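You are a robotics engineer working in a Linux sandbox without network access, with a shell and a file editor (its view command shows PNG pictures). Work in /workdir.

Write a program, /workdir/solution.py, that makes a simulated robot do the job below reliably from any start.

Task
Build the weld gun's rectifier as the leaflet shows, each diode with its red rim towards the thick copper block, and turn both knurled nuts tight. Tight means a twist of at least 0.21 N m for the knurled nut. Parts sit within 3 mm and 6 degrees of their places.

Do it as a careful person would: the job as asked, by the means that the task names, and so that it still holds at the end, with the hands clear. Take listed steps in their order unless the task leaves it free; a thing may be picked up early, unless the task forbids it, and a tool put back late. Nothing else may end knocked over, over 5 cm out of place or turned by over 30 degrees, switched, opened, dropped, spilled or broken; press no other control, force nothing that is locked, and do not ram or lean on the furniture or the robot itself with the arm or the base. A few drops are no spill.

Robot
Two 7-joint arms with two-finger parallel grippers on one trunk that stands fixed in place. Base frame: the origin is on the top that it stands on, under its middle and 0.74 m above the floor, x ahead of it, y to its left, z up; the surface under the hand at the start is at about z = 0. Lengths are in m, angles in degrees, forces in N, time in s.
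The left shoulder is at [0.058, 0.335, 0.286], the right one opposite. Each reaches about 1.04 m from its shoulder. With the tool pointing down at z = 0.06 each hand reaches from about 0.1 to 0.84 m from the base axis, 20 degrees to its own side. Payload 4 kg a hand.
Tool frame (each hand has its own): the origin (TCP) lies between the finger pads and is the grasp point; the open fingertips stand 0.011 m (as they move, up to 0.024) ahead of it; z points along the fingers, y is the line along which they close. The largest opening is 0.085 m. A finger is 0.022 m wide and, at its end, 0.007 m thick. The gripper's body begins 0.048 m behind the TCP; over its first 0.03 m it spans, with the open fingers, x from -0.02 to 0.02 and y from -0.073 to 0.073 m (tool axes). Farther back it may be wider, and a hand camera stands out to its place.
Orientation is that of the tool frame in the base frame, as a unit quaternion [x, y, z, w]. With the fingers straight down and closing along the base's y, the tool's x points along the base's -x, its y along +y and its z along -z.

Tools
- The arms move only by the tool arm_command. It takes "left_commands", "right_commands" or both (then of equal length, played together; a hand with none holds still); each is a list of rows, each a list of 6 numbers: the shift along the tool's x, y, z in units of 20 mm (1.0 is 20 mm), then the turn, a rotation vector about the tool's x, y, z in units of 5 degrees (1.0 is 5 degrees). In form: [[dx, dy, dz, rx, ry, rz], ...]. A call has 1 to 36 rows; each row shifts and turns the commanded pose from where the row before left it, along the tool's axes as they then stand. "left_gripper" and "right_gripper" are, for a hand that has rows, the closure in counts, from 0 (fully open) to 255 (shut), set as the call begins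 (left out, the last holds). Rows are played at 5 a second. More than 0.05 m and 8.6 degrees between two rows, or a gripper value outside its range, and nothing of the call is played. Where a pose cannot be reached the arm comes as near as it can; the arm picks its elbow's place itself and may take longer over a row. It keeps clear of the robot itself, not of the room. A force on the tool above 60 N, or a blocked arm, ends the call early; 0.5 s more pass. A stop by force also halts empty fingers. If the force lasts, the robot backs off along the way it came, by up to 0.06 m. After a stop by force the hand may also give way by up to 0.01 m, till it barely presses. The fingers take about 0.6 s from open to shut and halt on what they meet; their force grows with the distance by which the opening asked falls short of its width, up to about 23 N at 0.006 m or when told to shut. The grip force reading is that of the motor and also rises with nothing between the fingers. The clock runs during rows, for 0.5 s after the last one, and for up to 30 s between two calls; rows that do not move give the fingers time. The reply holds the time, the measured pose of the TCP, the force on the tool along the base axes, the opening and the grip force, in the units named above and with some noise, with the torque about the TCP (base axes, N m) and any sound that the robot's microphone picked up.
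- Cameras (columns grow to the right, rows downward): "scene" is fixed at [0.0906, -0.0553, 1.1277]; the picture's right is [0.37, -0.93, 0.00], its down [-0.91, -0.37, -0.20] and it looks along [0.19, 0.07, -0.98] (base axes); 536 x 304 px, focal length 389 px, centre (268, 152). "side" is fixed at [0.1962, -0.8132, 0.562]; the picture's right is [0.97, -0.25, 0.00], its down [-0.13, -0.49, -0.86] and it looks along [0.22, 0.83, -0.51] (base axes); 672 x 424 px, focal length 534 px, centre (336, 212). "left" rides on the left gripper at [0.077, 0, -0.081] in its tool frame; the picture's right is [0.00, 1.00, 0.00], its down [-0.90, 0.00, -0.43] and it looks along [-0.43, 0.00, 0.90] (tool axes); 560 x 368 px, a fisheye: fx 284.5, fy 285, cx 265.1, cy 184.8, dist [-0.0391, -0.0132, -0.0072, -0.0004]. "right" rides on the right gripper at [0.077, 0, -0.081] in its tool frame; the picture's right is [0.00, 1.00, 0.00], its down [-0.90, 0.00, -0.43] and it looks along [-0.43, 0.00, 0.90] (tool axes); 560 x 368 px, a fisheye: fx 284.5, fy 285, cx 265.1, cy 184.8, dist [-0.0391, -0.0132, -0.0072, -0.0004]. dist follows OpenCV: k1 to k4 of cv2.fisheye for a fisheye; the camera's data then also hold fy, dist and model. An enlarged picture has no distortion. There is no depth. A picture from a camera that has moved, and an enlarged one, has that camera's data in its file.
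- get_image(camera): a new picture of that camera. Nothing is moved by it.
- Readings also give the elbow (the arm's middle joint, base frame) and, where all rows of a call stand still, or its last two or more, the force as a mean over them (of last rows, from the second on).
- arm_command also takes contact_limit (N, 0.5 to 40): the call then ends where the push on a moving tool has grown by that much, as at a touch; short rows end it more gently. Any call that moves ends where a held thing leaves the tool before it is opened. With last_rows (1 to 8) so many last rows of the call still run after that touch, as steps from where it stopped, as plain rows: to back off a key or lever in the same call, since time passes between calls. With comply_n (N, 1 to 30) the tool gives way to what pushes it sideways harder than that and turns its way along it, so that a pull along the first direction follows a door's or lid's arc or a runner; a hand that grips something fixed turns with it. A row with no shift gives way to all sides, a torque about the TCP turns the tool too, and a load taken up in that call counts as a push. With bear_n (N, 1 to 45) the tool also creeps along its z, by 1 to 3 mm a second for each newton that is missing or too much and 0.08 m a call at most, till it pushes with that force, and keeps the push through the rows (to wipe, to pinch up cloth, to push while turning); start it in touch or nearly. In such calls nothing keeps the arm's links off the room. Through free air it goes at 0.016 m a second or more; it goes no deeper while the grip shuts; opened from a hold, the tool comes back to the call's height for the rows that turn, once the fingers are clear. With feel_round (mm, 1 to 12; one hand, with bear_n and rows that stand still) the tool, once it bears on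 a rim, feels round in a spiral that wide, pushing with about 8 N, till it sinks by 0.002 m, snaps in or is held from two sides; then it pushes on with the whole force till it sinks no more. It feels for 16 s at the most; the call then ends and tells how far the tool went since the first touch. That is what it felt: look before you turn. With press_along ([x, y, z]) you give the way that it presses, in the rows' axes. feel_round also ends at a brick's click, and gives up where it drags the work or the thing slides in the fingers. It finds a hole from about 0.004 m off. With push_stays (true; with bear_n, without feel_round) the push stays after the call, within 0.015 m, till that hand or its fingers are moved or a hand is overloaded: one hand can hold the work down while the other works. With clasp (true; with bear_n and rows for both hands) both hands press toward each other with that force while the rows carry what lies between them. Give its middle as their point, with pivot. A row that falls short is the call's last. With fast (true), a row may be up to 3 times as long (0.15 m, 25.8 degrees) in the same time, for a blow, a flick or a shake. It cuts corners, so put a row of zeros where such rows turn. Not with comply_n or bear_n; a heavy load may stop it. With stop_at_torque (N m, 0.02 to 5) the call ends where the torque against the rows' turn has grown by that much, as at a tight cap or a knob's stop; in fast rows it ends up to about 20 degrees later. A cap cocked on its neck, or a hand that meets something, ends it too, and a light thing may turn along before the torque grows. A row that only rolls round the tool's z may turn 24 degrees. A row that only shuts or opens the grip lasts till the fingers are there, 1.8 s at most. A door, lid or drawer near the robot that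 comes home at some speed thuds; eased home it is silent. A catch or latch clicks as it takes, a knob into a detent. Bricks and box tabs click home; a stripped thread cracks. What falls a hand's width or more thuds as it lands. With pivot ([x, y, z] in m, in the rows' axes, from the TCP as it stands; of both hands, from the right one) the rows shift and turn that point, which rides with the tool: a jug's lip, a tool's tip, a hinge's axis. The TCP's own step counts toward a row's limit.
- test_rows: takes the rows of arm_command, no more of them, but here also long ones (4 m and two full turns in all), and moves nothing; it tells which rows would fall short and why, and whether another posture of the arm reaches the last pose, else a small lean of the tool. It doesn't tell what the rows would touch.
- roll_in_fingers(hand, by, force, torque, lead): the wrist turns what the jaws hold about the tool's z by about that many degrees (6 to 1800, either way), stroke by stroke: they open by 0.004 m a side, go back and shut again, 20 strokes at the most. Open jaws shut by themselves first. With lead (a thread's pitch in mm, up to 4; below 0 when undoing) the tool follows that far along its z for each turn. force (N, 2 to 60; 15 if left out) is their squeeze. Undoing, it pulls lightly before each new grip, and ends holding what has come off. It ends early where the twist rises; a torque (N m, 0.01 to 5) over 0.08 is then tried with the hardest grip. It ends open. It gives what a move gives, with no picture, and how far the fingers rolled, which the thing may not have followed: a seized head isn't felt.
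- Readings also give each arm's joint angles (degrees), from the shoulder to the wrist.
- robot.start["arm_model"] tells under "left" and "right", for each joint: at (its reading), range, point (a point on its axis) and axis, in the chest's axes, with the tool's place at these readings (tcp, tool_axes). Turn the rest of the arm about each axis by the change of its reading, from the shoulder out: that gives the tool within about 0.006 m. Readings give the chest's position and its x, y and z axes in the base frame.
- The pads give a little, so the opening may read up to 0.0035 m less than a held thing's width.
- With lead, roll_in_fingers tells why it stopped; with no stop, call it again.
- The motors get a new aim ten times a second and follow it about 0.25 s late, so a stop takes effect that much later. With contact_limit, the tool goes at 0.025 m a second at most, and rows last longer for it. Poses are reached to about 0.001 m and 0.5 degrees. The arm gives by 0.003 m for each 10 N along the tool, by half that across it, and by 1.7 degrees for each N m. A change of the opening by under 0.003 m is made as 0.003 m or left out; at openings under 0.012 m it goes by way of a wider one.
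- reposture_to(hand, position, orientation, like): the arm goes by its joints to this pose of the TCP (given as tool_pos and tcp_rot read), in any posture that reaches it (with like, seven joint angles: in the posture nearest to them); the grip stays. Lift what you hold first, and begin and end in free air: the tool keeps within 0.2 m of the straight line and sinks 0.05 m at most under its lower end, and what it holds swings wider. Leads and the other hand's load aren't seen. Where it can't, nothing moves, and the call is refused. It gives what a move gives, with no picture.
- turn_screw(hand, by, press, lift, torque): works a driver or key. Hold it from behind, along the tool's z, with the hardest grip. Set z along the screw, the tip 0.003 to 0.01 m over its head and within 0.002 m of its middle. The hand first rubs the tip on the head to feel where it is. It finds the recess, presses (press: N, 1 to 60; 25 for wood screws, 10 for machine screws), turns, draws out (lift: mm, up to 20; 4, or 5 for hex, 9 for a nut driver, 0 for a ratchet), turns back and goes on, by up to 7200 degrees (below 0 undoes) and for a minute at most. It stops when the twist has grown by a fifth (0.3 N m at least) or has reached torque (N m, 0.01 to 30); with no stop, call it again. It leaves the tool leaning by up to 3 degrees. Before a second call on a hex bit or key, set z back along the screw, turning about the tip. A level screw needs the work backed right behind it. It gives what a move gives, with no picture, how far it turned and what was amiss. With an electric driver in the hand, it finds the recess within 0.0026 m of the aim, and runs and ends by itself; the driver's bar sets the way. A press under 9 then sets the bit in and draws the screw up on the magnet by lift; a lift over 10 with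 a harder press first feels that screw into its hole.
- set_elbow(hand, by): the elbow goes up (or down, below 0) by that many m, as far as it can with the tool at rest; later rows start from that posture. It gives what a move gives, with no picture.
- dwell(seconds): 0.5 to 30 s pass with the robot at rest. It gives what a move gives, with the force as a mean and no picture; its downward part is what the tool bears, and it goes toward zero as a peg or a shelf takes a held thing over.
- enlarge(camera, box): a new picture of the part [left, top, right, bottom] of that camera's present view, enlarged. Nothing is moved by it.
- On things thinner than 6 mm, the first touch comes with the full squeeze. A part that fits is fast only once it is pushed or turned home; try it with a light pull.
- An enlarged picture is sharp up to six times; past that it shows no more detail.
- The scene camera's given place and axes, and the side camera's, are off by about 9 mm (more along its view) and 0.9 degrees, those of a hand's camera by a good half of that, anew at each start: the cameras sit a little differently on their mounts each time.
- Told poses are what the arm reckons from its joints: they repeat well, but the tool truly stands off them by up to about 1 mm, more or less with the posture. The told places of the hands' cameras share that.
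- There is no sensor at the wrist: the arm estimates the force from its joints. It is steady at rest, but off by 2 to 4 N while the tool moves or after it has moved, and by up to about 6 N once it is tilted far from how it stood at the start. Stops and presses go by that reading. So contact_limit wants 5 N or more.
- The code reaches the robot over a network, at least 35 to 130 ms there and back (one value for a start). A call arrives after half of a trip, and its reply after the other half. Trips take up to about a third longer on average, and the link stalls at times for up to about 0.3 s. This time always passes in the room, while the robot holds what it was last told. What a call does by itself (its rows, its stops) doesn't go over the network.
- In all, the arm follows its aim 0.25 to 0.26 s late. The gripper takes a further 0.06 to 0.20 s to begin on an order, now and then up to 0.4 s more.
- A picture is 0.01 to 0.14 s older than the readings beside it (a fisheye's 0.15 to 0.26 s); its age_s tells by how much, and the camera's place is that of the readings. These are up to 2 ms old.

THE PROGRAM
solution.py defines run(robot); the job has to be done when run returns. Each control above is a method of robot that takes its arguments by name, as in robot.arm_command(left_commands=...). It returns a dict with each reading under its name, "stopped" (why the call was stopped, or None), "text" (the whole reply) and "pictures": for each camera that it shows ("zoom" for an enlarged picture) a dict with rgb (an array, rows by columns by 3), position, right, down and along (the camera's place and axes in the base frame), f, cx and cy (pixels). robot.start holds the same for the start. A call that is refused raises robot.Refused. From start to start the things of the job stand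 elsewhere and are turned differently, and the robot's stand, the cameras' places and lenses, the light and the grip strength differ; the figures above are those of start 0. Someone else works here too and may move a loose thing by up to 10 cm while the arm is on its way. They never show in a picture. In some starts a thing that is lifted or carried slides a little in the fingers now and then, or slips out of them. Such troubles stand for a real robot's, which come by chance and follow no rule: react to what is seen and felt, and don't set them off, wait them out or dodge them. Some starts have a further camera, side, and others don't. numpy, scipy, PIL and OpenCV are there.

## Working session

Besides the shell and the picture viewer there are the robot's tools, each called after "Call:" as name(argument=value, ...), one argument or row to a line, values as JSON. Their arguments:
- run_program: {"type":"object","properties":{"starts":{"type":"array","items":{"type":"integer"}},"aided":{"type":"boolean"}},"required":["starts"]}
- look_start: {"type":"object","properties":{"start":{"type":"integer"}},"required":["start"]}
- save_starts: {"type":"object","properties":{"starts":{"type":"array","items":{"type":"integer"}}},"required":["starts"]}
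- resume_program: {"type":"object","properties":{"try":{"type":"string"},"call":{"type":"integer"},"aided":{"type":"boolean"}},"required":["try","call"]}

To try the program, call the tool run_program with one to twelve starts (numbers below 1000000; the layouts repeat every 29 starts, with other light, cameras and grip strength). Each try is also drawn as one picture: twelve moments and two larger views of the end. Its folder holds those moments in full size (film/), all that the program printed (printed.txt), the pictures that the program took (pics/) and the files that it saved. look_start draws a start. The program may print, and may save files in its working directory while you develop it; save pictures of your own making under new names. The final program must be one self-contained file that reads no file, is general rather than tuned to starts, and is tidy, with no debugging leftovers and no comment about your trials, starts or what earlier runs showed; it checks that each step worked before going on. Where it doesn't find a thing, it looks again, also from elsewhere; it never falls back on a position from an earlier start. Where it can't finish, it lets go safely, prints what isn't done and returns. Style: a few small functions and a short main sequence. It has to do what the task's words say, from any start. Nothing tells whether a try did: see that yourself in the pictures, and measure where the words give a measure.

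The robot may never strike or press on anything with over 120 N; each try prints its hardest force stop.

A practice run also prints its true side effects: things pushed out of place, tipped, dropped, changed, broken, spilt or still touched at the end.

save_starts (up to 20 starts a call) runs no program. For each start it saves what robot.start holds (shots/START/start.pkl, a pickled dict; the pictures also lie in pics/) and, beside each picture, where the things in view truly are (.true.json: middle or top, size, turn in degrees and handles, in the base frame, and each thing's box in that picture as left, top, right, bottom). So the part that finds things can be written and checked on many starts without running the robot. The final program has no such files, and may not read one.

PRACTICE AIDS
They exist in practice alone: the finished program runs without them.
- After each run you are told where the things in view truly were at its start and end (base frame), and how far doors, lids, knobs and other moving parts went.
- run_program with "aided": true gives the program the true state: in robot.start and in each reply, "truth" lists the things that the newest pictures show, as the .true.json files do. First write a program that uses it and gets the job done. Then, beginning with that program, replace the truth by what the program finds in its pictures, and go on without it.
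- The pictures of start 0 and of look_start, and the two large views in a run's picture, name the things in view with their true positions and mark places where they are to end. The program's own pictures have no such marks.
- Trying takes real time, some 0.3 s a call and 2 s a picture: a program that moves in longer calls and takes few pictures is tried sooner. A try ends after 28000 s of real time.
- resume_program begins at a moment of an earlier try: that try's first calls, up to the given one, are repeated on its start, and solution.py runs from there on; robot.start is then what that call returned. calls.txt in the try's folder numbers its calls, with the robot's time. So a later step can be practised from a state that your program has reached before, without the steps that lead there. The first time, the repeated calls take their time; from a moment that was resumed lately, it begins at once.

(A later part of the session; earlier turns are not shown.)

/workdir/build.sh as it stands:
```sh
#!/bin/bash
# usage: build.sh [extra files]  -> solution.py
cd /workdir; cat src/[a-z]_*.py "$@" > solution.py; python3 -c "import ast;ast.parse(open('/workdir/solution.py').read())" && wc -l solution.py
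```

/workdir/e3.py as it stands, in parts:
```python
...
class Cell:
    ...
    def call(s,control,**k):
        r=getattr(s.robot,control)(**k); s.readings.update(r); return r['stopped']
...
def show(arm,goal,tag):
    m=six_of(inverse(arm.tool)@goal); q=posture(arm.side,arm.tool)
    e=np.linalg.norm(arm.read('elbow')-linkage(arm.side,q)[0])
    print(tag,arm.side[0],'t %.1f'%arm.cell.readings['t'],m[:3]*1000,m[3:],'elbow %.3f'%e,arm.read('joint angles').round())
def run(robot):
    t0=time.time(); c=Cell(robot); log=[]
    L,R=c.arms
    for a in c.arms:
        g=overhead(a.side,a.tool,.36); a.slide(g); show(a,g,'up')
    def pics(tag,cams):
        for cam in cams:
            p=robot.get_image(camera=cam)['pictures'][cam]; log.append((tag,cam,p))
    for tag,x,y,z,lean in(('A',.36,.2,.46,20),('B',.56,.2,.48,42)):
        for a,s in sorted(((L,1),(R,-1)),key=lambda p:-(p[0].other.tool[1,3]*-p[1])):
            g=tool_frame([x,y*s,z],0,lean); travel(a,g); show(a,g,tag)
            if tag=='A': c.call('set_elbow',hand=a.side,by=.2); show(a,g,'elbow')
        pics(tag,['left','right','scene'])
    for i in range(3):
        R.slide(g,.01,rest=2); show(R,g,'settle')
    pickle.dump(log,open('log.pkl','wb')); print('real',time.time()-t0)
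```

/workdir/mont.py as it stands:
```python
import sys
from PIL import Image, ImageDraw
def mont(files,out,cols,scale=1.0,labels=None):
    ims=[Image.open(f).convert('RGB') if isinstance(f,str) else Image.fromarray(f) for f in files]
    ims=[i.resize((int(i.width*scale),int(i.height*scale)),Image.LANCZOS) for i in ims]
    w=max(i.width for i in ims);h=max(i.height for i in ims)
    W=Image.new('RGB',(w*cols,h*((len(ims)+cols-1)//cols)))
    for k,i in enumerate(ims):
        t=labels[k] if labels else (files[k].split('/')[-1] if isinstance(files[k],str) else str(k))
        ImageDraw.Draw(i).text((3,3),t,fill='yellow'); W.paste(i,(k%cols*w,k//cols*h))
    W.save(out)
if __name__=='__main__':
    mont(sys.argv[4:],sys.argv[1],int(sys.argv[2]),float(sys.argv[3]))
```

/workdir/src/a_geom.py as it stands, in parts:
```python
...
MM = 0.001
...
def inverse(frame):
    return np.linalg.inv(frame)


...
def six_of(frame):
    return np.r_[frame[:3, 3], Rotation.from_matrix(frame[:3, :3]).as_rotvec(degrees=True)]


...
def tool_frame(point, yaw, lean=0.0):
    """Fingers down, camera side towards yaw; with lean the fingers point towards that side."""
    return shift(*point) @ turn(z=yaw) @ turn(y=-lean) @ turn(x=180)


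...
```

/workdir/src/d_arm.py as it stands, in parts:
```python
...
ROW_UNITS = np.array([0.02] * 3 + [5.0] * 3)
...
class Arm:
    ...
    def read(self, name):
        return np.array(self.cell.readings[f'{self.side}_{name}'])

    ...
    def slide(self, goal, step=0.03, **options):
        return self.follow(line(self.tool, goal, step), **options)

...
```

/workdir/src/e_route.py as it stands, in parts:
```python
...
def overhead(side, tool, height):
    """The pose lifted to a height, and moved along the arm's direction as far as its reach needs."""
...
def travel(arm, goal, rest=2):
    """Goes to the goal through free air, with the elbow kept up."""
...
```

Call:
run_program(
  starts=[0,7,9,14,26,47],
)

```text
start 0: the program ran to its end; ended at 27 s after 17 calls; force stops 0; side effects: none; picture: runs/008_start0/film.png
truly, at the start (base frame, m): tie plate middle [0.232, 0.073, 0.056], turned 62.0 degrees; insulating sleeve middle [0.235, 0.219, 0.043], turned -90.0 degrees; insulating sleeve middle [0.235, 0.171, 0.043], turned -90.0 degrees; insulating board middle [0.43, 0.25, 0.016], turned -90.0 degrees; thin copper plate middle [0.352, 0.054, 0.006], turned 99.0 degrees; welding diode middle [0.182, 0.232, 0.007], turned 1.0 degrees; thick copper block middle [0.299, -0.142, 0.008], turned 103.0 degrees; welding diode middle [0.197, -0.096, 0.007], turned 123.0 degrees; thin copper plate middle [0.31, 0.467, 0.006], turned 20.0 degrees; thrust puck middle [0.446, -0.021, 0.007], turned 75.0 degrees; disc spring middle [0.43, -0.085, 0.017], turned -90.0 degrees; steel yoke middle [0.484, -0.306, 0.006], turned -108.0 degrees; knurled nut middle [0.414, -0.233, 0.009], turned -71.0 degrees; knurled nut middle [0.214, -0.302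, 0.009], turned -146.0 degrees; leaflet middle [0.63, 0.074, 0.133], turned -79.0 degrees
truly, at the end (base frame, m): tie plate middle [0.232, 0.073, 0.056], turned 62.0 degrees; insulating sleeve middle [0.235, 0.219, 0.043], turned -90.0 degrees; insulating sleeve middle [0.235, 0.171, 0.043], turned -90.0 degrees; insulating board middle [0.43, 0.25, 0.016], turned -90.0 degrees; thin copper plate middle [0.352, 0.054, 0.006], turned 99.0 degrees; welding diode middle [0.182, 0.232, 0.007], turned 1.0 degrees; thick copper block middle [0.299, -0.142, 0.008], turned 103.0 degrees; welding diode middle [0.197, -0.096, 0.007], turned 123.0 degrees; thin copper plate middle [0.31, 0.467, 0.006], turned 20.0 degrees; thrust puck middle [0.446, -0.021, 0.007], turned 75.0 degrees; disc spring middle [0.43, -0.085, 0.017], turned -90.0 degrees; steel yoke middle [0.484, -0.306, 0.006], turned -108.0 degrees; knurled nut middle [0.414, -0.233, 0.009], turned -71.0 degrees; knurled nut middle [0.214, -0.302, 0.009], turned -146.0 degrees; leaflet middle [0.63, 0.074, 0.133], turned -79.0 degrees
up l t 1.6 [ 0.1 -0.   0.3] [0.   0.11 0.  ] elbow 0.079 [-17.  22. -43.  76.  15.  88. 156.]
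up r t 2.9 [-0.6 -0.2 -0.4] [-0.    0.11  0.11] elbow 0.069 [ -3.  18. -41.  79.  12.  87. 143.]
A r t 9.6 [-0.45 -0.1   0.37] [0.23 0.19 0.04] elbow 0.049 [ -5. -11. -28.  90.   3.  82. -23.]
elbow r t 10.4 [-0.42 -0.1   0.27] [0.23 0.19 0.04] elbow 0.049 [ -5. -11. -28.  90.   3.  82. -23.]
A l t 17.0 [-0.1  -0.    0.28] [-0.06 -0.15  0.34] elbow 0.060 [-10. -12. -31.  90.   1.  82. -22.]
elbow l t 17.9 [-0.1  -0.    0.28] [-0.06 -0.15  0.34] elbow 0.060 [-10. -12. -31.  90.   1.  82. -22.]
B l t 20.9 [ 0.45 -1.5  -0.67] [ 0.12  0.06 -0.32] elbow 0.012 [-10.   2. -35.  88.  22.  53. -32.]
B r t 23.6 [-0.08 -1.   -0.07] [-0.02  0.06 -0.25] elbow 0.010 [ -5.   2. -30.  88.  21.  53. -31.]
settle r t 25.0 [-0.51  0.4  -0.33] [-0.02  0.06 -0.25] elbow 0.011 [ -5.   2. -30.  88.  21.  53. -32.]
settle r t 26.2 [ 0.16 -0.1   0.28] [-0.06 -0.09  0.47] elbow 0.010 [ -5.   2. -30.  88.  21.  53. -31.]
settle r t 27.3 [ 0.15 -0.    0.13] [-0.17  0.06 -0.19] elbow 0.011 [ -5.   2. -30.  88.  21.  53. -31.]
real 33.03680086135864

start 7: the program ran to its end; ended at 28 s after 17 calls; force stops 0; side effects: none; picture: runs/008_start7/film.png
truly, at the start (base frame, m): tie plate middle [0.57, -0.122, 0.056], turned 72.0 degrees; insulating sleeve middle [0.431, -0.115, 0.043], turned 0.0 degrees; insulating sleeve middle [0.479, -0.115, 0.043], turned 0.0 degrees; insulating board middle [0.4, 0.08, 0.016], turned 0.0 degrees; thin copper plate middle [0.489, -0.283, 0.006], turned -93.0 degrees; welding diode middle [0.53, 0.063, 0.007], turned -97.0 degrees; thick copper block middle [0.647, -0.262, 0.008], turned -160.0 degrees; welding diode middle [0.691, -0.078, 0.007], turned -58.0 degrees; thin copper plate middle [0.171, -0.158, 0.006], turned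 149.0 degrees; thrust puck middle [0.829, -0.123, 0.007], turned -21.0 degrees; disc spring middle [0.735, 0.08, 0.017], turned 0.0 degrees; steel yoke middle [0.901, 0.119, 0.006], turned 34.0 degrees; knurled nut middle [0.745, -0.162, 0.009], turned 137.0 degrees; knurled nut middle [0.86, 0.034, 0.009], turned 72.0 degrees; leaflet middle [0.564, 0.254, 0.133], turned 6.0 degrees
truly, at the end (base frame, m): tie plate middle [0.57, -0.122, 0.056], turned 72.0 degrees; insulating sleeve middle [0.431, -0.115, 0.043], turned 0.0 degrees; insulating sleeve middle [0.479, -0.115, 0.043], turned 0.0 degrees; insulating board middle [0.4, 0.08, 0.016], turned 0.0 degrees; thin copper plate middle [0.489, -0.283, 0.006], turned -93.0 degrees; welding diode middle [0.53, 0.063, 0.007], turned -97.0 degrees; thick copper block middle [0.647, -0.262, 0.008], turned -160.0 degrees; welding diode middle [0.691, -0.078, 0.007], turned -58.0 degrees; thin copper plate middle [0.171, -0.158, 0.006], turned 149.0 degrees; thrust puck middle [0.829, -0.123, 0.007], turned -21.0 degrees; disc spring middle [0.735, 0.08, 0.017], turned 0.0 degrees; steel yoke middle [0.901, 0.119, 0.006], turned 34.0 degrees; knurled nut middle [0.745, -0.162, 0.009], turned 137.0 degrees; knurled nut middle [0.86, 0.034, 0.009], turned 72.0 degrees; leaflet middle [0.564, 0.254, 0.133], turned 6.0 degrees
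up l t 1.2 [-0.6 -0.1 -0.2] [0. 0. 0.] elbow 0.050 [ 19.  36. -24.  48.  14.  98. 143.]
up r t 2.4 [-0.7  0.  -0.2] [0.   0.11 0.  ] elbow 0.171 [-33.  32. -77.  77.  32.  94. 141.]
A l t 9.0 [-0.54 -0.6   0.02] [ 0.02  0.08 -0.11] elbow 0.010 [ 22. -10.  -8.  91.   9.  82. -30.]
elbow l t 9.9 [-0.6  -0.6  -0.11] [ 0.02  0.08 -0.11] elbow 0.010 [ 22. -10.  -8.  91.   9.  82. -30.]
A r t 16.5 [-1.3   0.4   0.05] [-0.09 -0.28 -0.13] elbow 0.147 [-44. -20. -47.  90. -13.  83.  -5.]
elbow r t 18.4 [-1.32  0.4  -0.17] [-0.09 -0.28 -0.13] elbow 0.065 [-13. -12. -33.  90.   0.  81. -21.]
B l t 21.5 [-0.2   0.8   0.22] [-0.   -0.09 -0.  ] elbow 0.005 [ 18.   1.  -5.  88.  20.  53. -30.]
B r t 24.3 [ 0.97  0.5  -0.34] [-0.04  0.16  0.11] elbow 0.013 [-12.   2. -38.  88.  22.  54. -32.]
settle r t 25.8 [-0.13 -0.4   0.15] [-0.04  0.16  0.11] elbow 0.013 [-12.   2. -38.  87.  22.  54. -32.]
settle r t 27.0 [-0.46 -0.   -0.69] [-0.26 -0.2   0.02] elbow 0.013 [-12.   2. -37.  88.  22.  53. -32.]
settle r t 28.2 [0.1  0.6  0.49] [ 0.34  0.16 -0.24] elbow 0.014 [-12.   2. -38.  87.  23.  54. -33.]
real 33.97156095504761

start 9: the program ran to its end; ended at 32 s after 18 calls; force stops 0; side effects: none; picture: runs/008_start9/film.png
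truly, at the start (base frame, m): tie plate middle [0.039, -0.193, 0.056], turned 93.0 degrees; insulating sleeve middle [0.185, 0.169, 0.043], turned -90.0 degrees; insulating sleeve middle [0.185, 0.121, 0.043], turned -90.0 degrees; insulating board middle [0.38, 0.2, 0.016], turned -90.0 degrees; thin copper plate middle [0.238, 0.002, 0.006], turned -83.0 degrees; welding diode middle [0.31, 0.123, 0.007], turned -87.0 degrees; thick copper block middle [0.259, -0.419, 0.008], turned 24.0 degrees; welding diode middle [0.16, -0.235, 0.007], turned -142.0 degrees; thin copper plate middle [0.245, 0.351, 0.006], turned 128.0 degrees; thrust puck middle [0.263, -0.179, 0.007], turned 89.0 degrees; disc spring middle [0.38, -0.135, 0.017], turned -90.0 degrees; steel yoke middle [0.454, -0.351, 0.006], turned 70.0 degrees; knurled nut middle [0.365, -0.195, 0.009], turned -33.0 degrees; knurled nut middle [0.378, -0.319, 0.009], turned -133.0 degrees; leaflet middle [0.554, -0.041, 0.133], turned -94.0 degrees
truly, at the end (base frame, m): tie plate middle [0.039, -0.193, 0.056], turned 93.0 degrees; insulating sleeve middle [0.185, 0.169, 0.043], turned -90.0 degrees; insulating sleeve middle [0.185, 0.121, 0.043], turned -90.0 degrees; insulating board middle [0.38, 0.2, 0.016], turned -90.0 degrees; thin copper plate middle [0.238, 0.002, 0.006], turned -83.0 degrees; welding diode middle [0.31, 0.123, 0.007], turned -87.0 degrees; thick copper block middle [0.259, -0.419, 0.008], turned 24.0 degrees; welding diode middle [0.16, -0.235, 0.007], turned -142.0 degrees; thin copper plate middle [0.245, 0.351, 0.006], turned 128.0 degrees; thrust puck middle [0.263, -0.179, 0.007], turned 89.0 degrees; disc spring middle [0.38, -0.135, 0.017], turned -90.0 degrees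; steel yoke middle [0.454, -0.351, 0.006], turned 70.0 degrees; knurled nut middle [0.365, -0.195, 0.009], turned -33.0 degrees; knurled nut middle [0.378, -0.319, 0.009], turned -133.0 degrees; leaflet middle [0.554, -0.041, 0.133], turned -94.0 degrees
up l t 1.2 [-0.   0.3 -0.4] [0. 0. 0.] elbow 0.018 [ 33.  44.  -8.  32.   6. 104. 142.]
up r t 2.1 [-0.4  0.7  0.4] [0. 0. 0.] elbow 0.055 [  -0.   17.   40.   79.  -11.   87. -141.]
A l t 8.7 [-0.07  0.1   0.19] [-0.02 -0.04  0.11] elbow 0.019 [ 44. -11.   8.  91.  13.  83. -36.]
elbow l t 9.6 [-0.07  0.1   0.19] [-0.   -0.04 -0.  ] elbow 0.019 [ 44. -11.   8.  91.  13.  83. -36.]
A r t 16.2 [-0.13  0.    0.06] [ 0.04 -0.04 -0.23] elbow 0.009 [ 36. -11.   2.  91.  12.  83. -34.]
elbow r t 17.0 [-0.09  0.   -0.03] [ 0.04 -0.04 -0.23] elbow 0.009 [ 36. -11.   2.  91.  12.  83. -34.]
B r t 20.0 [ 0.07  0.7  -0.07] [ 0.07 -0.09  0.15] elbow 0.005 [ 30.   1.   6.  89.  20.  53. -30.]
B l t 22.7 [-0.56  0.1   0.03] [-0.04  0.31  0.11] elbow 0.004 [ 37.   1.  14.  88.  19.  53. -30.]
settle r t 30.4 [  -2.84 -120.65   -0.87] [-0.57 -0.09  0.52] elbow 0.003 [ 55.  27.   2.  53.  33.  74. -55.]
settle r t 31.1 [  -2.84 -120.55   -0.87] [-0.57 -0.09  0.52] elbow 0.003 [ 55.  27.   2.  53.  33.  74. -55.]
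settle r t 31.9 [  -2.92 -120.54   -0.65] [-0.67 -0.09  0.48] elbow 0.003 [ 55.  27.   2.  53.  33.  74. -55.]
real 33.39652228355408

start 14: the program ran to its end; ended at 27 s after 17 calls; force stops 0; side effects: none; picture: runs/008_start14/film.png
truly, at the start (base frame, m): tie plate middle [0.548, 0.076, 0.056], turned 95.0 degrees; insulating sleeve middle [0.769, 0.115, 0.043], turned -180.0 degrees; insulating sleeve middle [0.721, 0.115, 0.043], turned -180.0 degrees; insulating board middle [0.797, -0.078, 0.016], turned -180.0 degrees; thin copper plate middle [0.762, 0.212, 0.006], turned 166.0 degrees; welding diode middle [0.647, 0.027, 0.007], turned -100.0 degrees; thick copper block middle [0.237, 0.257, 0.008], turned 135.0 degrees; welding diode middle [0.303, -0.112, 0.007], turned 103.0 degrees; thin copper plate middle [0.978, 0.042, 0.006], turned -61.0 degrees; thrust puck middle [0.697, -0.079, 0.007], turned 93.0 degrees; disc spring middle [0.465, -0.08, 0.017], turned 180.0 degrees; steel yoke middle [0.56, -0.063, 0.006], turned -65.0 degrees; knurled nut middle [0.209, 0.151, 0.009], turned -90.0 degrees; knurled nut middle [0.525, 0.2, 0.009], turned -92.0 degrees; leaflet middle [0.628, -0.282, 0.133], turned -167.0 degrees
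truly, at the end (base frame, m): tie plate middle [0.548, 0.076, 0.056], turned 95.0 degrees; insulating sleeve middle [0.769, 0.115, 0.043], turned -180.0 degrees; insulating sleeve middle [0.721, 0.115, 0.043], turned -180.0 degrees; insulating board middle [0.797, -0.078, 0.016], turned -180.0 degrees; thin copper plate middle [0.762, 0.212, 0.006], turned 166.0 degrees; welding diode middle [0.647, 0.027, 0.007], turned -100.0 degrees; thick copper block middle [0.237, 0.257, 0.008], turned 135.0 degrees; welding diode middle [0.303, -0.112, 0.007], turned 103.0 degrees; thin copper plate middle [0.978, 0.042, 0.006], turned -61.0 degrees; thrust puck middle [0.697, -0.079, 0.007], turned 93.0 degrees; disc spring middle [0.465, -0.08, 0.017], turned 180.0 degrees; steel yoke middle [0.56, -0.063, 0.006], turned -65.0 degrees; knurled nut middle [0.209, 0.151, 0.009], turned -90.0 degrees; knurled nut middle [0.525, 0.2, 0.009], turned -92.0 degrees; leaflet middle [0.628, -0.282, 0.133], turned -167.0 degrees
up l t 1.2 [-0.4 -0.2 -0.1] [-0.11 -0.   -0.  ] elbow 0.121 [-33.  24. -64.  80.  22.  89. 152.]
up r t 2.2 [ 0.1 -0.2  0.5] [-0.    0.11  0.11] elbow 0.072 [ -0.  20. -41.  77.  13.  87. 141.]
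A r t 8.8 [ 0.17 -0.7  -0.47] [ 0.02 -0.04 -0.11] elbow 0.047 [ -2. -12. -26.  91.   3.  81. -24.]
elbow r t 9.7 [ 0.17 -0.7  -0.47] [ 0.02 -0.04 -0.11] elbow 0.047 [ -2. -12. -26.  91.   3.  81. -24.]
A l t 16.3 [-0.61  0.1   0.2 ] [ 0.23 -0.15  0.04] elbow 0.116 [-34. -17. -44.  90.  -8.  82. -11.]
elbow l t 17.6 [-0.63  0.   -0.02] [ 0.36 -0.04 -0.05] elbow 0.089 [-24. -14. -39.  90.  -4.  82. -16.]
B l t 20.6 [0.6  0.6  0.53] [-0.26  0.27  0.02] elbow 0.020 [-24.   3. -50.  87.  24.  54. -33.]
B r t 23.4 [0.07 0.4  0.07] [-0.04  0.16  0.11] elbow 0.010 [ -3.   2. -28.  88.  21.  53. -31.]
settle r t 24.9 [0.01 0.4  0.14] [-0.04  0.16  0.11] elbow 0.010 [ -3.   2. -28.  88.  21.  53. -31.]
settle r t 26.0 [-0.24 -0.1  -0.48] [ 0.06 -0.2  -0.47] elbow 0.010 [ -3.   2. -28.  88.  21.  53. -32.]
settle r t 27.2 [ 0.28  0.5  -0.01] [ 0.09 -0.09  0.4 ] elbow 0.010 [ -3.   2. -28.  88.  22.  53. -32.]
real 32.581664085388184

start 26: the program ran to its end; ended at 33 s after 18 calls; force stops 0; side effects: none; picture: runs/008_start26/film.png
truly, at the start (base frame, m): tie plate middle [0.3, 0.153, 0.056], turned -168.0 degrees; insulating sleeve middle [0.235, 0.269, 0.043], turned -90.0 degrees; insulating sleeve middle [0.235, 0.221, 0.043], turned -90.0 degrees; insulating board middle [0.43, 0.3, 0.016], turned -90.0 degrees; thin copper plate middle [0.354, 0.3, 0.006], turned -62.0 degrees; welding diode middle [0.157, 0.448, 0.007], turned 24.0 degrees; thick copper block middle [0.295, -0.015, 0.008], turned 8.0 degrees; welding diode middle [0.156, -0.001, 0.007], turned -72.0 degrees; thin copper plate middle [0.433, 0.467, 0.006], turned -140.0 degrees; thrust puck middle [0.175, 0.216, 0.007], turned -68.0 degrees; disc spring middle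 [0.43, -0.035, 0.017], turned -90.0 degrees; steel yoke middle [0.41, 0.118, 0.006], turned -87.0 degrees; knurled nut middle [0.37, -0.211, 0.009], turned -176.0 degrees; knurled nut middle [0.207, -0.228, 0.009], turned 85.0 degrees; leaflet middle [0.608, 0.002, 0.133], turned -89.0 degrees
truly, at the end (base frame, m): tie plate middle [0.3, 0.153, 0.056], turned -168.0 degrees; insulating sleeve middle [0.235, 0.269, 0.043], turned -90.0 degrees; insulating sleeve middle [0.235, 0.221, 0.043], turned -90.0 degrees; insulating board middle [0.43, 0.3, 0.016], turned -90.0 degrees; thin copper plate middle [0.354, 0.3, 0.006], turned -62.0 degrees; welding diode middle [0.157, 0.448, 0.007], turned 24.0 degrees; thick copper block middle [0.295, -0.015, 0.008], turned 8.0 degrees; welding diode middle [0.156, -0.001, 0.007], turned -72.0 degrees; thin copper plate middle [0.433, 0.467, 0.006], turned -140.0 degrees; thrust puck middle [0.175, 0.216, 0.007], turned -68.0 degrees; disc spring middle [0.43, -0.035, 0.017], turned -90.0 degrees; steel yoke middle [0.41, 0.118, 0.006], turned -87.0 degrees; knurled nut middle [0.37, -0.211, 0.009], turned -176.0 degrees; knurled nut middle [0.207, -0.228, 0.009], turned 85.0 degrees; leaflet middle [0.608, 0.002, 0.133], turned -89.0 degrees
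up l t 1.6 [-0.   0.5  0.6] [0. 0. 0.] elbow 0.106 [  20.   27.   59.   72.  -23.   93. -146.]
up r t 3.0 [-0.4 -0.   0.1] [0.11 0.11 0.  ] elbow 0.008 [ 46.  20.  -1.  72.   0.  88. 133.]
A r t 9.6 [-0.31 -0.2  -0.32] [ 0.04  0.19 -0.23] elbow 0.024 [ 47. -11.  10.  91.  14.  84. -37.]
elbow r t 10.5 [-0.31 -0.2  -0.32] [ 0.04  0.19 -0.23] elbow 0.024 [ 47. -11.  10.  91.  14.  84. -37.]
A l t 17.1 [-0.47  0.6  -0.17] [0.11 0.08 0.02] elbow 0.048 [ 63. -12.  22.  92.  17.  85. -40.]
elbow l t 18.0 [-0.47  0.6  -0.17] [0.11 0.19 0.02] elbow 0.048 [ 63. -12.  22.  92.  17.  85. -41.]
B r t 21.1 [-0.26  0.9   0.58] [-0.23 -0.2   0.28] elbow 0.005 [ 40.   0.  16.  89.  20.  52. -30.]
B l t 23.9 [ 0.26 -0.4   1.05] [ 0.04 -0.2  -0.11] elbow 0.004 [ 54.  -0.  30.  90.  20.  53. -30.]
settle r t 31.6 [  -4.7  -122.93   -1.33] [-0.66 -0.31  0.12] elbow 0.013 [ 59.  27.  11.  54.  28.  72. -52.]
settle r t 32.3 [  -4.77 -122.93   -1.25] [-0.66 -0.31  0.12] elbow 0.013 [ 59.  27.  11.  54.  28.  72. -52.]
settle r t 33.1 [  -4.77 -122.93   -1.25] [-0.66 -0.31  0.12] elbow 0.013 [ 59.  27.  11.  54.  28.  72. -52.]
real 34.65363335609436

start 47: the program ran to its end; ended at 35 s after 18 calls; force stops 0; side effects: none; picture: runs/008_start47/film.png
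truly, at the start (base frame, m): tie plate middle [0.359, 0.111, 0.056], turned -73.0 degrees; insulating sleeve middle [0.235, 0.219, 0.043], turned -90.0 degrees; insulating sleeve middle [0.235, 0.171, 0.043], turned -90.0 degrees; insulating board middle [0.43, 0.25, 0.016], turned -90.0 degrees; thin copper plate middle [0.097, 0.104, 0.006], turned -180.0 degrees; welding diode middle [0.154, 0.247, 0.007], turned -38.0 degrees; thick copper block middle [0.215, -0.324, 0.008], turned 62.0 degrees; welding diode middle [0.178, 0.003, 0.007], turned 60.0 degrees; thin copper plate middle [0.219, 0.459, 0.006], turned -68.0 degrees; thrust puck middle [0.27, 0.1, 0.007], turned 106.0 degrees; disc spring middle [0.43, -0.085, 0.017], turned -90.0 degrees; steel yoke middle [0.166, -0.132, 0.006], turned -147.0 degrees; knurled nut middle [0.064, -0.153, 0.009], turned 42.0 degrees; knurled nut middle [0.435, 0.008, 0.009], turned 136.0 degrees; leaflet middle [0.615, 0.073, 0.133], turned -86.0 degrees
truly, at the end (base frame, m): tie plate middle [0.359, 0.111, 0.056], turned -73.0 degrees; insulating sleeve middle [0.235, 0.219, 0.043], turned -90.0 degrees; insulating sleeve middle [0.235, 0.171, 0.043], turned -90.0 degrees; insulating board middle [0.43, 0.25, 0.016], turned -90.0 degrees; thin copper plate middle [0.097, 0.104, 0.006], turned -180.0 degrees; welding diode middle [0.154, 0.247, 0.007], turned -38.0 degrees; thick copper block middle [0.215, -0.324, 0.008], turned 62.0 degrees; welding diode middle [0.178, 0.003, 0.007], turned 60.0 degrees; thin copper plate middle [0.219, 0.459, 0.006], turned -68.0 degrees; thrust puck middle [0.27, 0.1, 0.007], turned 106.0 degrees; disc spring middle [0.43, -0.085, 0.017], turned -90.0 degrees; steel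 yoke middle [0.166, -0.132, 0.006], turned -147.0 degrees; knurled nut middle [0.064, -0.153, 0.009], turned 42.0 degrees; knurled nut middle [0.435, 0.008, 0.009], turned 136.0 degrees; leaflet middle [0.615, 0.073, 0.133], turned -86.0 degrees
up l t 1.0 [-0.5 -0.3  0.2] [-0.    0.   -0.11] elbow 0.148 [-40.  27. -74.  81.  26.  91. 148.]
up r t 2.6 [-0.3  0.7  0.3] [0. 0. 0.] elbow 0.066 [  1.  19. -38.  77.  12.  87. 142.]
A r t 9.4 [ 0.22  1.1  -0.03] [-0.17 -0.04  0.32] elbow 0.043 [ -0. -11. -24.  90.   3.  81. -24.]
elbow r t 10.3 [ 0.22  1.1  -0.03] [-0.17 -0.04  0.32] elbow 0.043 [ -0. -11. -24.  90.   3.  81. -24.]
A l t 17.0 [-0.45 -0.3   0.37] [ 0.02  0.19 -0.11] elbow 0.149 [-45. -20. -48.  90. -14.  84.  -4.]
elbow l t 18.8 [-0.36 -0.5   0.4 ] [ 0.02  0.08 -0.11] elbow 0.076 [-19. -13. -37.  90.  -2.  82. -18.]
B r t 22.1 [ 0.34 -1.1  -0.23] [0.11 0.27 0.04] elbow 0.010 [ -1.   2. -26.  88.  21.  54. -31.]
B l t 24.9 [0.38 0.3  0.48] [ 0.04 -0.09 -0.11] elbow 0.015 [-19.   2. -44.  88.  22.  53. -32.]
settle r t 33.0 [  -5.38 -123.36   -6.47] [ 0.64 -0.2   0.25] elbow 0.058 [ 40.  31. -30.  52.  53.  82. -63.]
settle r t 33.9 [  -5.44 -123.36   -6.55] [ 0.64 -0.31  0.25] elbow 0.058 [ 40.  31. -30.  52.  53.  82. -63.]
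settle r t 34.7 [  -5.44 -123.26   -6.55] [ 0.64 -0.31  0.25] elbow 0.058 [ 40.  31. -30.  52.  53.  82. -63.]
real 41.79806065559387
```

```bash
cd /workdir; python3 - <<'E'
s=open('e3.py').read()
s=s[:s.index('def run(')]
open('ebase.py','w').write(s)
E
cat > e4.py <<'E'
def run(robot):
    c=Cell(robot); L,R=c.arms
    R.slide(overhead('right',R.tool,.36))
    g=tool_frame([.35,-.15,.2],30,0); travel(R,g); show(R,g,'there')
    def step(six,n=1,rest=2):
        c.call('arm_command',right_commands=[(np.array(six)*[MM,MM,MM,1,1,1]/ROW_UNITS).tolist()]*n+[[0]*6]*rest)
    def rel(): 
        m=six_of(inverse(g0)@R.tool); return np.r_[m[:3]*1000,m[3:]]
    g0=R.tool
    for i in range(3): step([0]*6); print('rest',rel())
    for ax,d in((0,.3),(1,.3),(2,.3),(5,.15)):
        out=[];cmd=0
        for sgn in [1]*5+[-1]*7+[1]*2:
            v=np.zeros(6); v[ax]=d*sgn; cmd+=d*sgn; step(v); out.append((cmd,*rel()))
        print('axis',ax); print(np.array(out))
    print('big moves, there and back')
    for v in ([0,0,-20,0,0,0],[0,0,20,0,0,0],[20,0,0,0,0,0],[-20,0,0,0,0,0],[0,20,0,0,0,0],[0,0,0,0,0,5],[0,0,0,0,0,-5]):
        step(v,4); step(-np.array(v),4); print(v,rel())
    print('slow descent')
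    for i in range(8):
        step([0,0,2,0,0,0],4,0); print(rel(),R.read('wrist_force'))
E
./build.sh ebase.py e4.py
```

```text
532 solution.py
```

Call:
run_program(
  starts=[0],
)

```text
start 0: the program ran to its end; ended at 111 s after 83 calls; force stops 0; side effects: none; picture: runs/009_start0/film.png
truly, at the start (base frame, m): tie plate middle [0.232, 0.073, 0.056], turned 62.0 degrees; insulating sleeve middle [0.235, 0.219, 0.043], turned -90.0 degrees; insulating sleeve middle [0.235, 0.171, 0.043], turned -90.0 degrees; insulating board middle [0.43, 0.25, 0.016], turned -90.0 degrees; thin copper plate middle [0.352, 0.054, 0.006], turned 99.0 degrees; welding diode middle [0.182, 0.232, 0.007], turned 1.0 degrees; thick copper block middle [0.299, -0.142, 0.008], turned 103.0 degrees; welding diode middle [0.197, -0.096, 0.007], turned 123.0 degrees; thin copper plate middle [0.31, 0.467, 0.006], turned 20.0 degrees; thrust puck middle [0.446, -0.021, 0.007], turned 75.0 degrees; disc spring middle [0.43, -0.085, 0.017], turned -90.0 degrees; steel yoke middle [0.484, -0.306, 0.006], turned -108.0 degrees; knurled nut middle [0.414, -0.233, 0.009], turned -71.0 degrees; knurled nut middle [0.214, -0.302, 0.009], turned -146.0 degrees; leaflet middle [0.63, 0.074, 0.133], turned -79.0 degrees
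truly, at the end (base frame, m): tie plate middle [0.232, 0.073, 0.056], turned 62.0 degrees; insulating sleeve middle [0.235, 0.219, 0.043], turned -90.0 degrees; insulating sleeve middle [0.235, 0.171, 0.043], turned -90.0 degrees; insulating board middle [0.43, 0.25, 0.016], turned -90.0 degrees; thin copper plate middle [0.352, 0.054, 0.006], turned 99.0 degrees; welding diode middle [0.182, 0.232, 0.007], turned 1.0 degrees; thick copper block middle [0.299, -0.142, 0.008], turned 103.0 degrees; welding diode middle [0.197, -0.096, 0.007], turned 123.0 degrees; thin copper plate middle [0.31, 0.467, 0.006], turned 20.0 degrees; thrust puck middle [0.446, -0.021, 0.007], turned 75.0 degrees; disc spring middle [0.43, -0.085, 0.017], turned -90.0 degrees; steel yoke middle [0.484, -0.306, 0.006], turned -108.0 degrees; knurled nut middle [0.414, -0.233, 0.009], turned -71.0 degrees; knurled nut middle [0.214, -0.302, 0.009], turned -146.0 degrees; leaflet middle [0.63, 0.074, 0.133], turned -79.0 degrees
29 -0.01 -0.14  0.08 -0.  ]
 [ 0.6  -0.11  1.2  -0.01 -0.    0.    0.  ]
 [ 0.3   0.04  0.13 -0.3  -0.    0.    0.  ]
 [-0.    0.04  0.13 -0.3  -0.    0.    0.  ]
 [-0.3   0.04  0.13 -0.3  -0.    0.    0.  ]
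 [-0.6  -0.89 -0.86  0.11 -0.14  0.08 -0.  ]
 [-0.3  -0.89 -0.86  0.11 -0.    0.    0.  ]
 [-0.    0.09  0.05  0.1  -0.    0.    0.  ]]
axis 2
[[ 0.3   0.09  0.05  0.1  -0.    0.    0.  ]
 [ 0.6  -0.14  0.04  1.   -0.    0.    0.  ]
 [ 0.9  -0.14  0.04  1.   -0.    0.    0.  ]
 [ 1.2  -0.14  0.04  1.   -0.14  0.08 -0.  ]
 [ 1.5  -0.98 -0.09  1.6  -0.    0.    0.  ]
 [ 1.2  -0.81  0.01  1.5  -0.    0.    0.  ]
 [ 0.9  -0.81  0.01  1.5  -0.    0.    0.  ]
 [ 0.6  -0.57 -0.21  0.5  -0.    0.    0.  ]
 [ 0.3  -0.62 -0.12  0.5  -0.    0.    0.  ]
 [-0.   -0.62 -0.12  0.5  -0.    0.    0.  ]
 [-0.3  -0.62 -0.12  0.5  -0.    0.    0.  ]
 [-0.6  -0.58  0.01 -0.7  -0.    0.    0.  ]
 [-0.3  -0.58  0.01 -0.6  -0.    0.    0.  ]
 [-0.   -0.76 -0.08  0.5  -0.    0.    0.  ]]
axis 5
[[ 0.15 -0.76 -0.08  0.5  -0.    0.    0.  ]
 [ 0.3  -0.76 -0.08  0.5  -0.    0.    0.  ]
 [ 0.45 -0.76 -0.08  0.5   0.    0.    0.47]
 [ 0.6  -0.76 -0.08  0.5   0.    0.    0.47]
 [ 0.75 -0.76 -0.08  0.5   0.    0.    0.47]
 [ 0.6  -0.76 -0.08  0.5   0.    0.    0.47]
 [ 0.45 -0.76 -0.08  0.5   0.    0.    0.47]
 [ 0.3  -0.76 -0.08  0.5   0.    0.    0.47]
 [ 0.15 -0.76 -0.08  0.6  -0.    0.    0.  ]
 [-0.   -0.76 -0.08  0.5  -0.    0.    0.  ]
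 [-0.15 -0.76 -0.08  0.5  -0.    0.    0.  ]
 [-0.3  -0.76 -0.08  0.6  -0.   -0.   -0.47]
 [-0.15 -0.76 -0.08  0.6  -0.   -0.   -0.47]
 [-0.   -0.76 -0.08  0.6  -0.    0.    0.  ]]
big moves, there and back
[0, 0, -20, 0, 0, 0] [-0.94  0.04  0.2  -0.    0.    0.  ]
[0, 0, 20, 0, 0, 0] [-0.31 -0.06 -0.2  -0.    0.    0.  ]
[20, 0, 0, 0, 0, 0] [-0.25 -0.37  0.2  -0.    0.    0.  ]
[-20, 0, 0, 0, 0, 0] [-0.6   0.24  0.2  -0.08 -0.14  0.  ]
[0, 20, 0, 0, 0, 0] [-0.67 -0.04  0.3  -0.14  0.08 -0.  ]
[0, 0, 0, 0, 0, 5] [-0.47 -0.38  0.4  -0.25  0.05 -0.22]
[0, 0, 0, 0, 0, -5] [-0.36  0.03  0.6  -0.25  0.05 -0.11]
slow descent
[-0.56  0.42  7.8  -0.36  0.02 -0.11] [-0.2 -0.3  0.3]
[-0.17  0.   16.4  -0.25  0.05 -0.11] [-1.   0.3 -0.6]
[-0.47 -0.01 24.5  -0.25  0.05 -0.11] [ 0.2  0.4 -0.3]
[-0.99 -0.26 32.3  -0.22 -0.06 -0.11] [0.1 0.5 0.5]
[-0.54 -0.18 39.9  -0.36  0.02 -0.11] [0.2 0.5 0.1]
[-0.37 -0.03 48.2  -0.33 -0.09 -0.11] [-0.1 -0.5  0.8]
[-0.9  -0.05 56.3  -0.36  0.02 -0.11] [ 0.   0.2 -0.1]
[-0.58  0.06 64.8  -0.22 -0.06 -0.11] [ 1.  -0.4 -0.5]
```

```bash
cd /workdir; head -36 runs/009_start0/printed.txt
```

```text
there r t 7.2 [-0.22 -0.01  0.2 ] [-0.36  0.02 -0.2 ] elbow 0.026 [ 19.  13. -14. 114.   4.  54.  -6.]
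rest [-0.  -0.  -0.1 -0.   0.   0. ]
rest [-0.  -0.  -0.1 -0.   0.   0. ]
rest [-0.  -0.  -0.1 -0.   0.   0. ]
axis 0
[[ 0.3  -0.   -0.   -0.1  -0.    0.    0.  ]
 [ 0.6  -0.   -0.   -0.1  -0.    0.    0.  ]
 [ 0.9  -0.   -0.   -0.1  -0.    0.    0.  ]
 [ 1.2   0.79  0.22 -0.1  -0.    0.    0.  ]
 [ 1.5   0.79  0.22 -0.2  -0.    0.    0.  ]
 [ 1.2   0.79  0.22 -0.1  -0.    0.    0.  ]
 [ 0.9   0.79  0.22 -0.1  -0.14  0.08 -0.  ]
 [ 0.6  -0.05  0.08 -0.3  -0.    0.    0.  ]
 [ 0.3  -0.05  0.09 -0.2  -0.14  0.08 -0.  ]
 [-0.   -0.05  0.09 -0.2  -0.    0.    0.  ]
 [-0.3  -1.03 -0.01 -0.2  -0.    0.    0.  ]
 [-0.6  -1.03 -0.01 -0.2  -0.    0.    0.  ]
 [-0.3  -1.03 -0.01 -0.2  -0.    0.    0.  ]
 [-0.   -1.03 -0.01 -0.2  -0.    0.    0.  ]]
axis 1
[[ 0.3   0.   -0.    0.   -0.    0.    0.  ]
 [ 0.6   0.09  0.05 -0.1  -0.    0.    0.  ]
 [ 0.9  -0.16  1.29 -0.01 -0.    0.    0.  ]
 [ 1.2  -0.03  1.25 -0.01 -0.    0.    0.  ]
 [ 1.5  -0.11  1.2  -0.01 -0.    0.    0.  ]
 [ 1.2  -0.11  1.2  -0.01 -0.    0.    0.  ]
 [ 0.9  -0.16  1.29 -0.01 -0.14  0.08 -0.  ]
 [ 0.6  -0.11  1.2  -0.01 -0.    0.    0.  ]
 [ 0.3   0.04  0.13 -0.3  -0.    0.    0.  ]
 [-0.    0.04  0.13 -0.3  -0.    0.    0.  ]
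 [-0.3   0.04  0.13 -0.3  -0.    0.    0.  ]
 [-0.6  -0.89 -0.86  0.11 -0.14  0.08 -0.  ]
 [-0.3  -0.89 -0.86  0.11 -0.    0.    0.  ]
 [-0.    0.09  0.05  0.1  -0.    0.    0.  ]]
axis 2
[[ 0.3   0.09  0.05  0.1  -0.    0.    0.  ]
```

```bash
cd /workdir; python3 -c "
import pickle
from mont import mont
I=[];N=[]
for s in (7,9,26):
    L=pickle.load(open(f'runs/008_start{s}/log.pkl','rb'))
    for t,c,p in L: I.append(p['rgb']);N.append(f'{s} {t} {c}')
mont(I[:12],'tmp/m.png',3,1.0,N)
"
```

```text
(no output)
```

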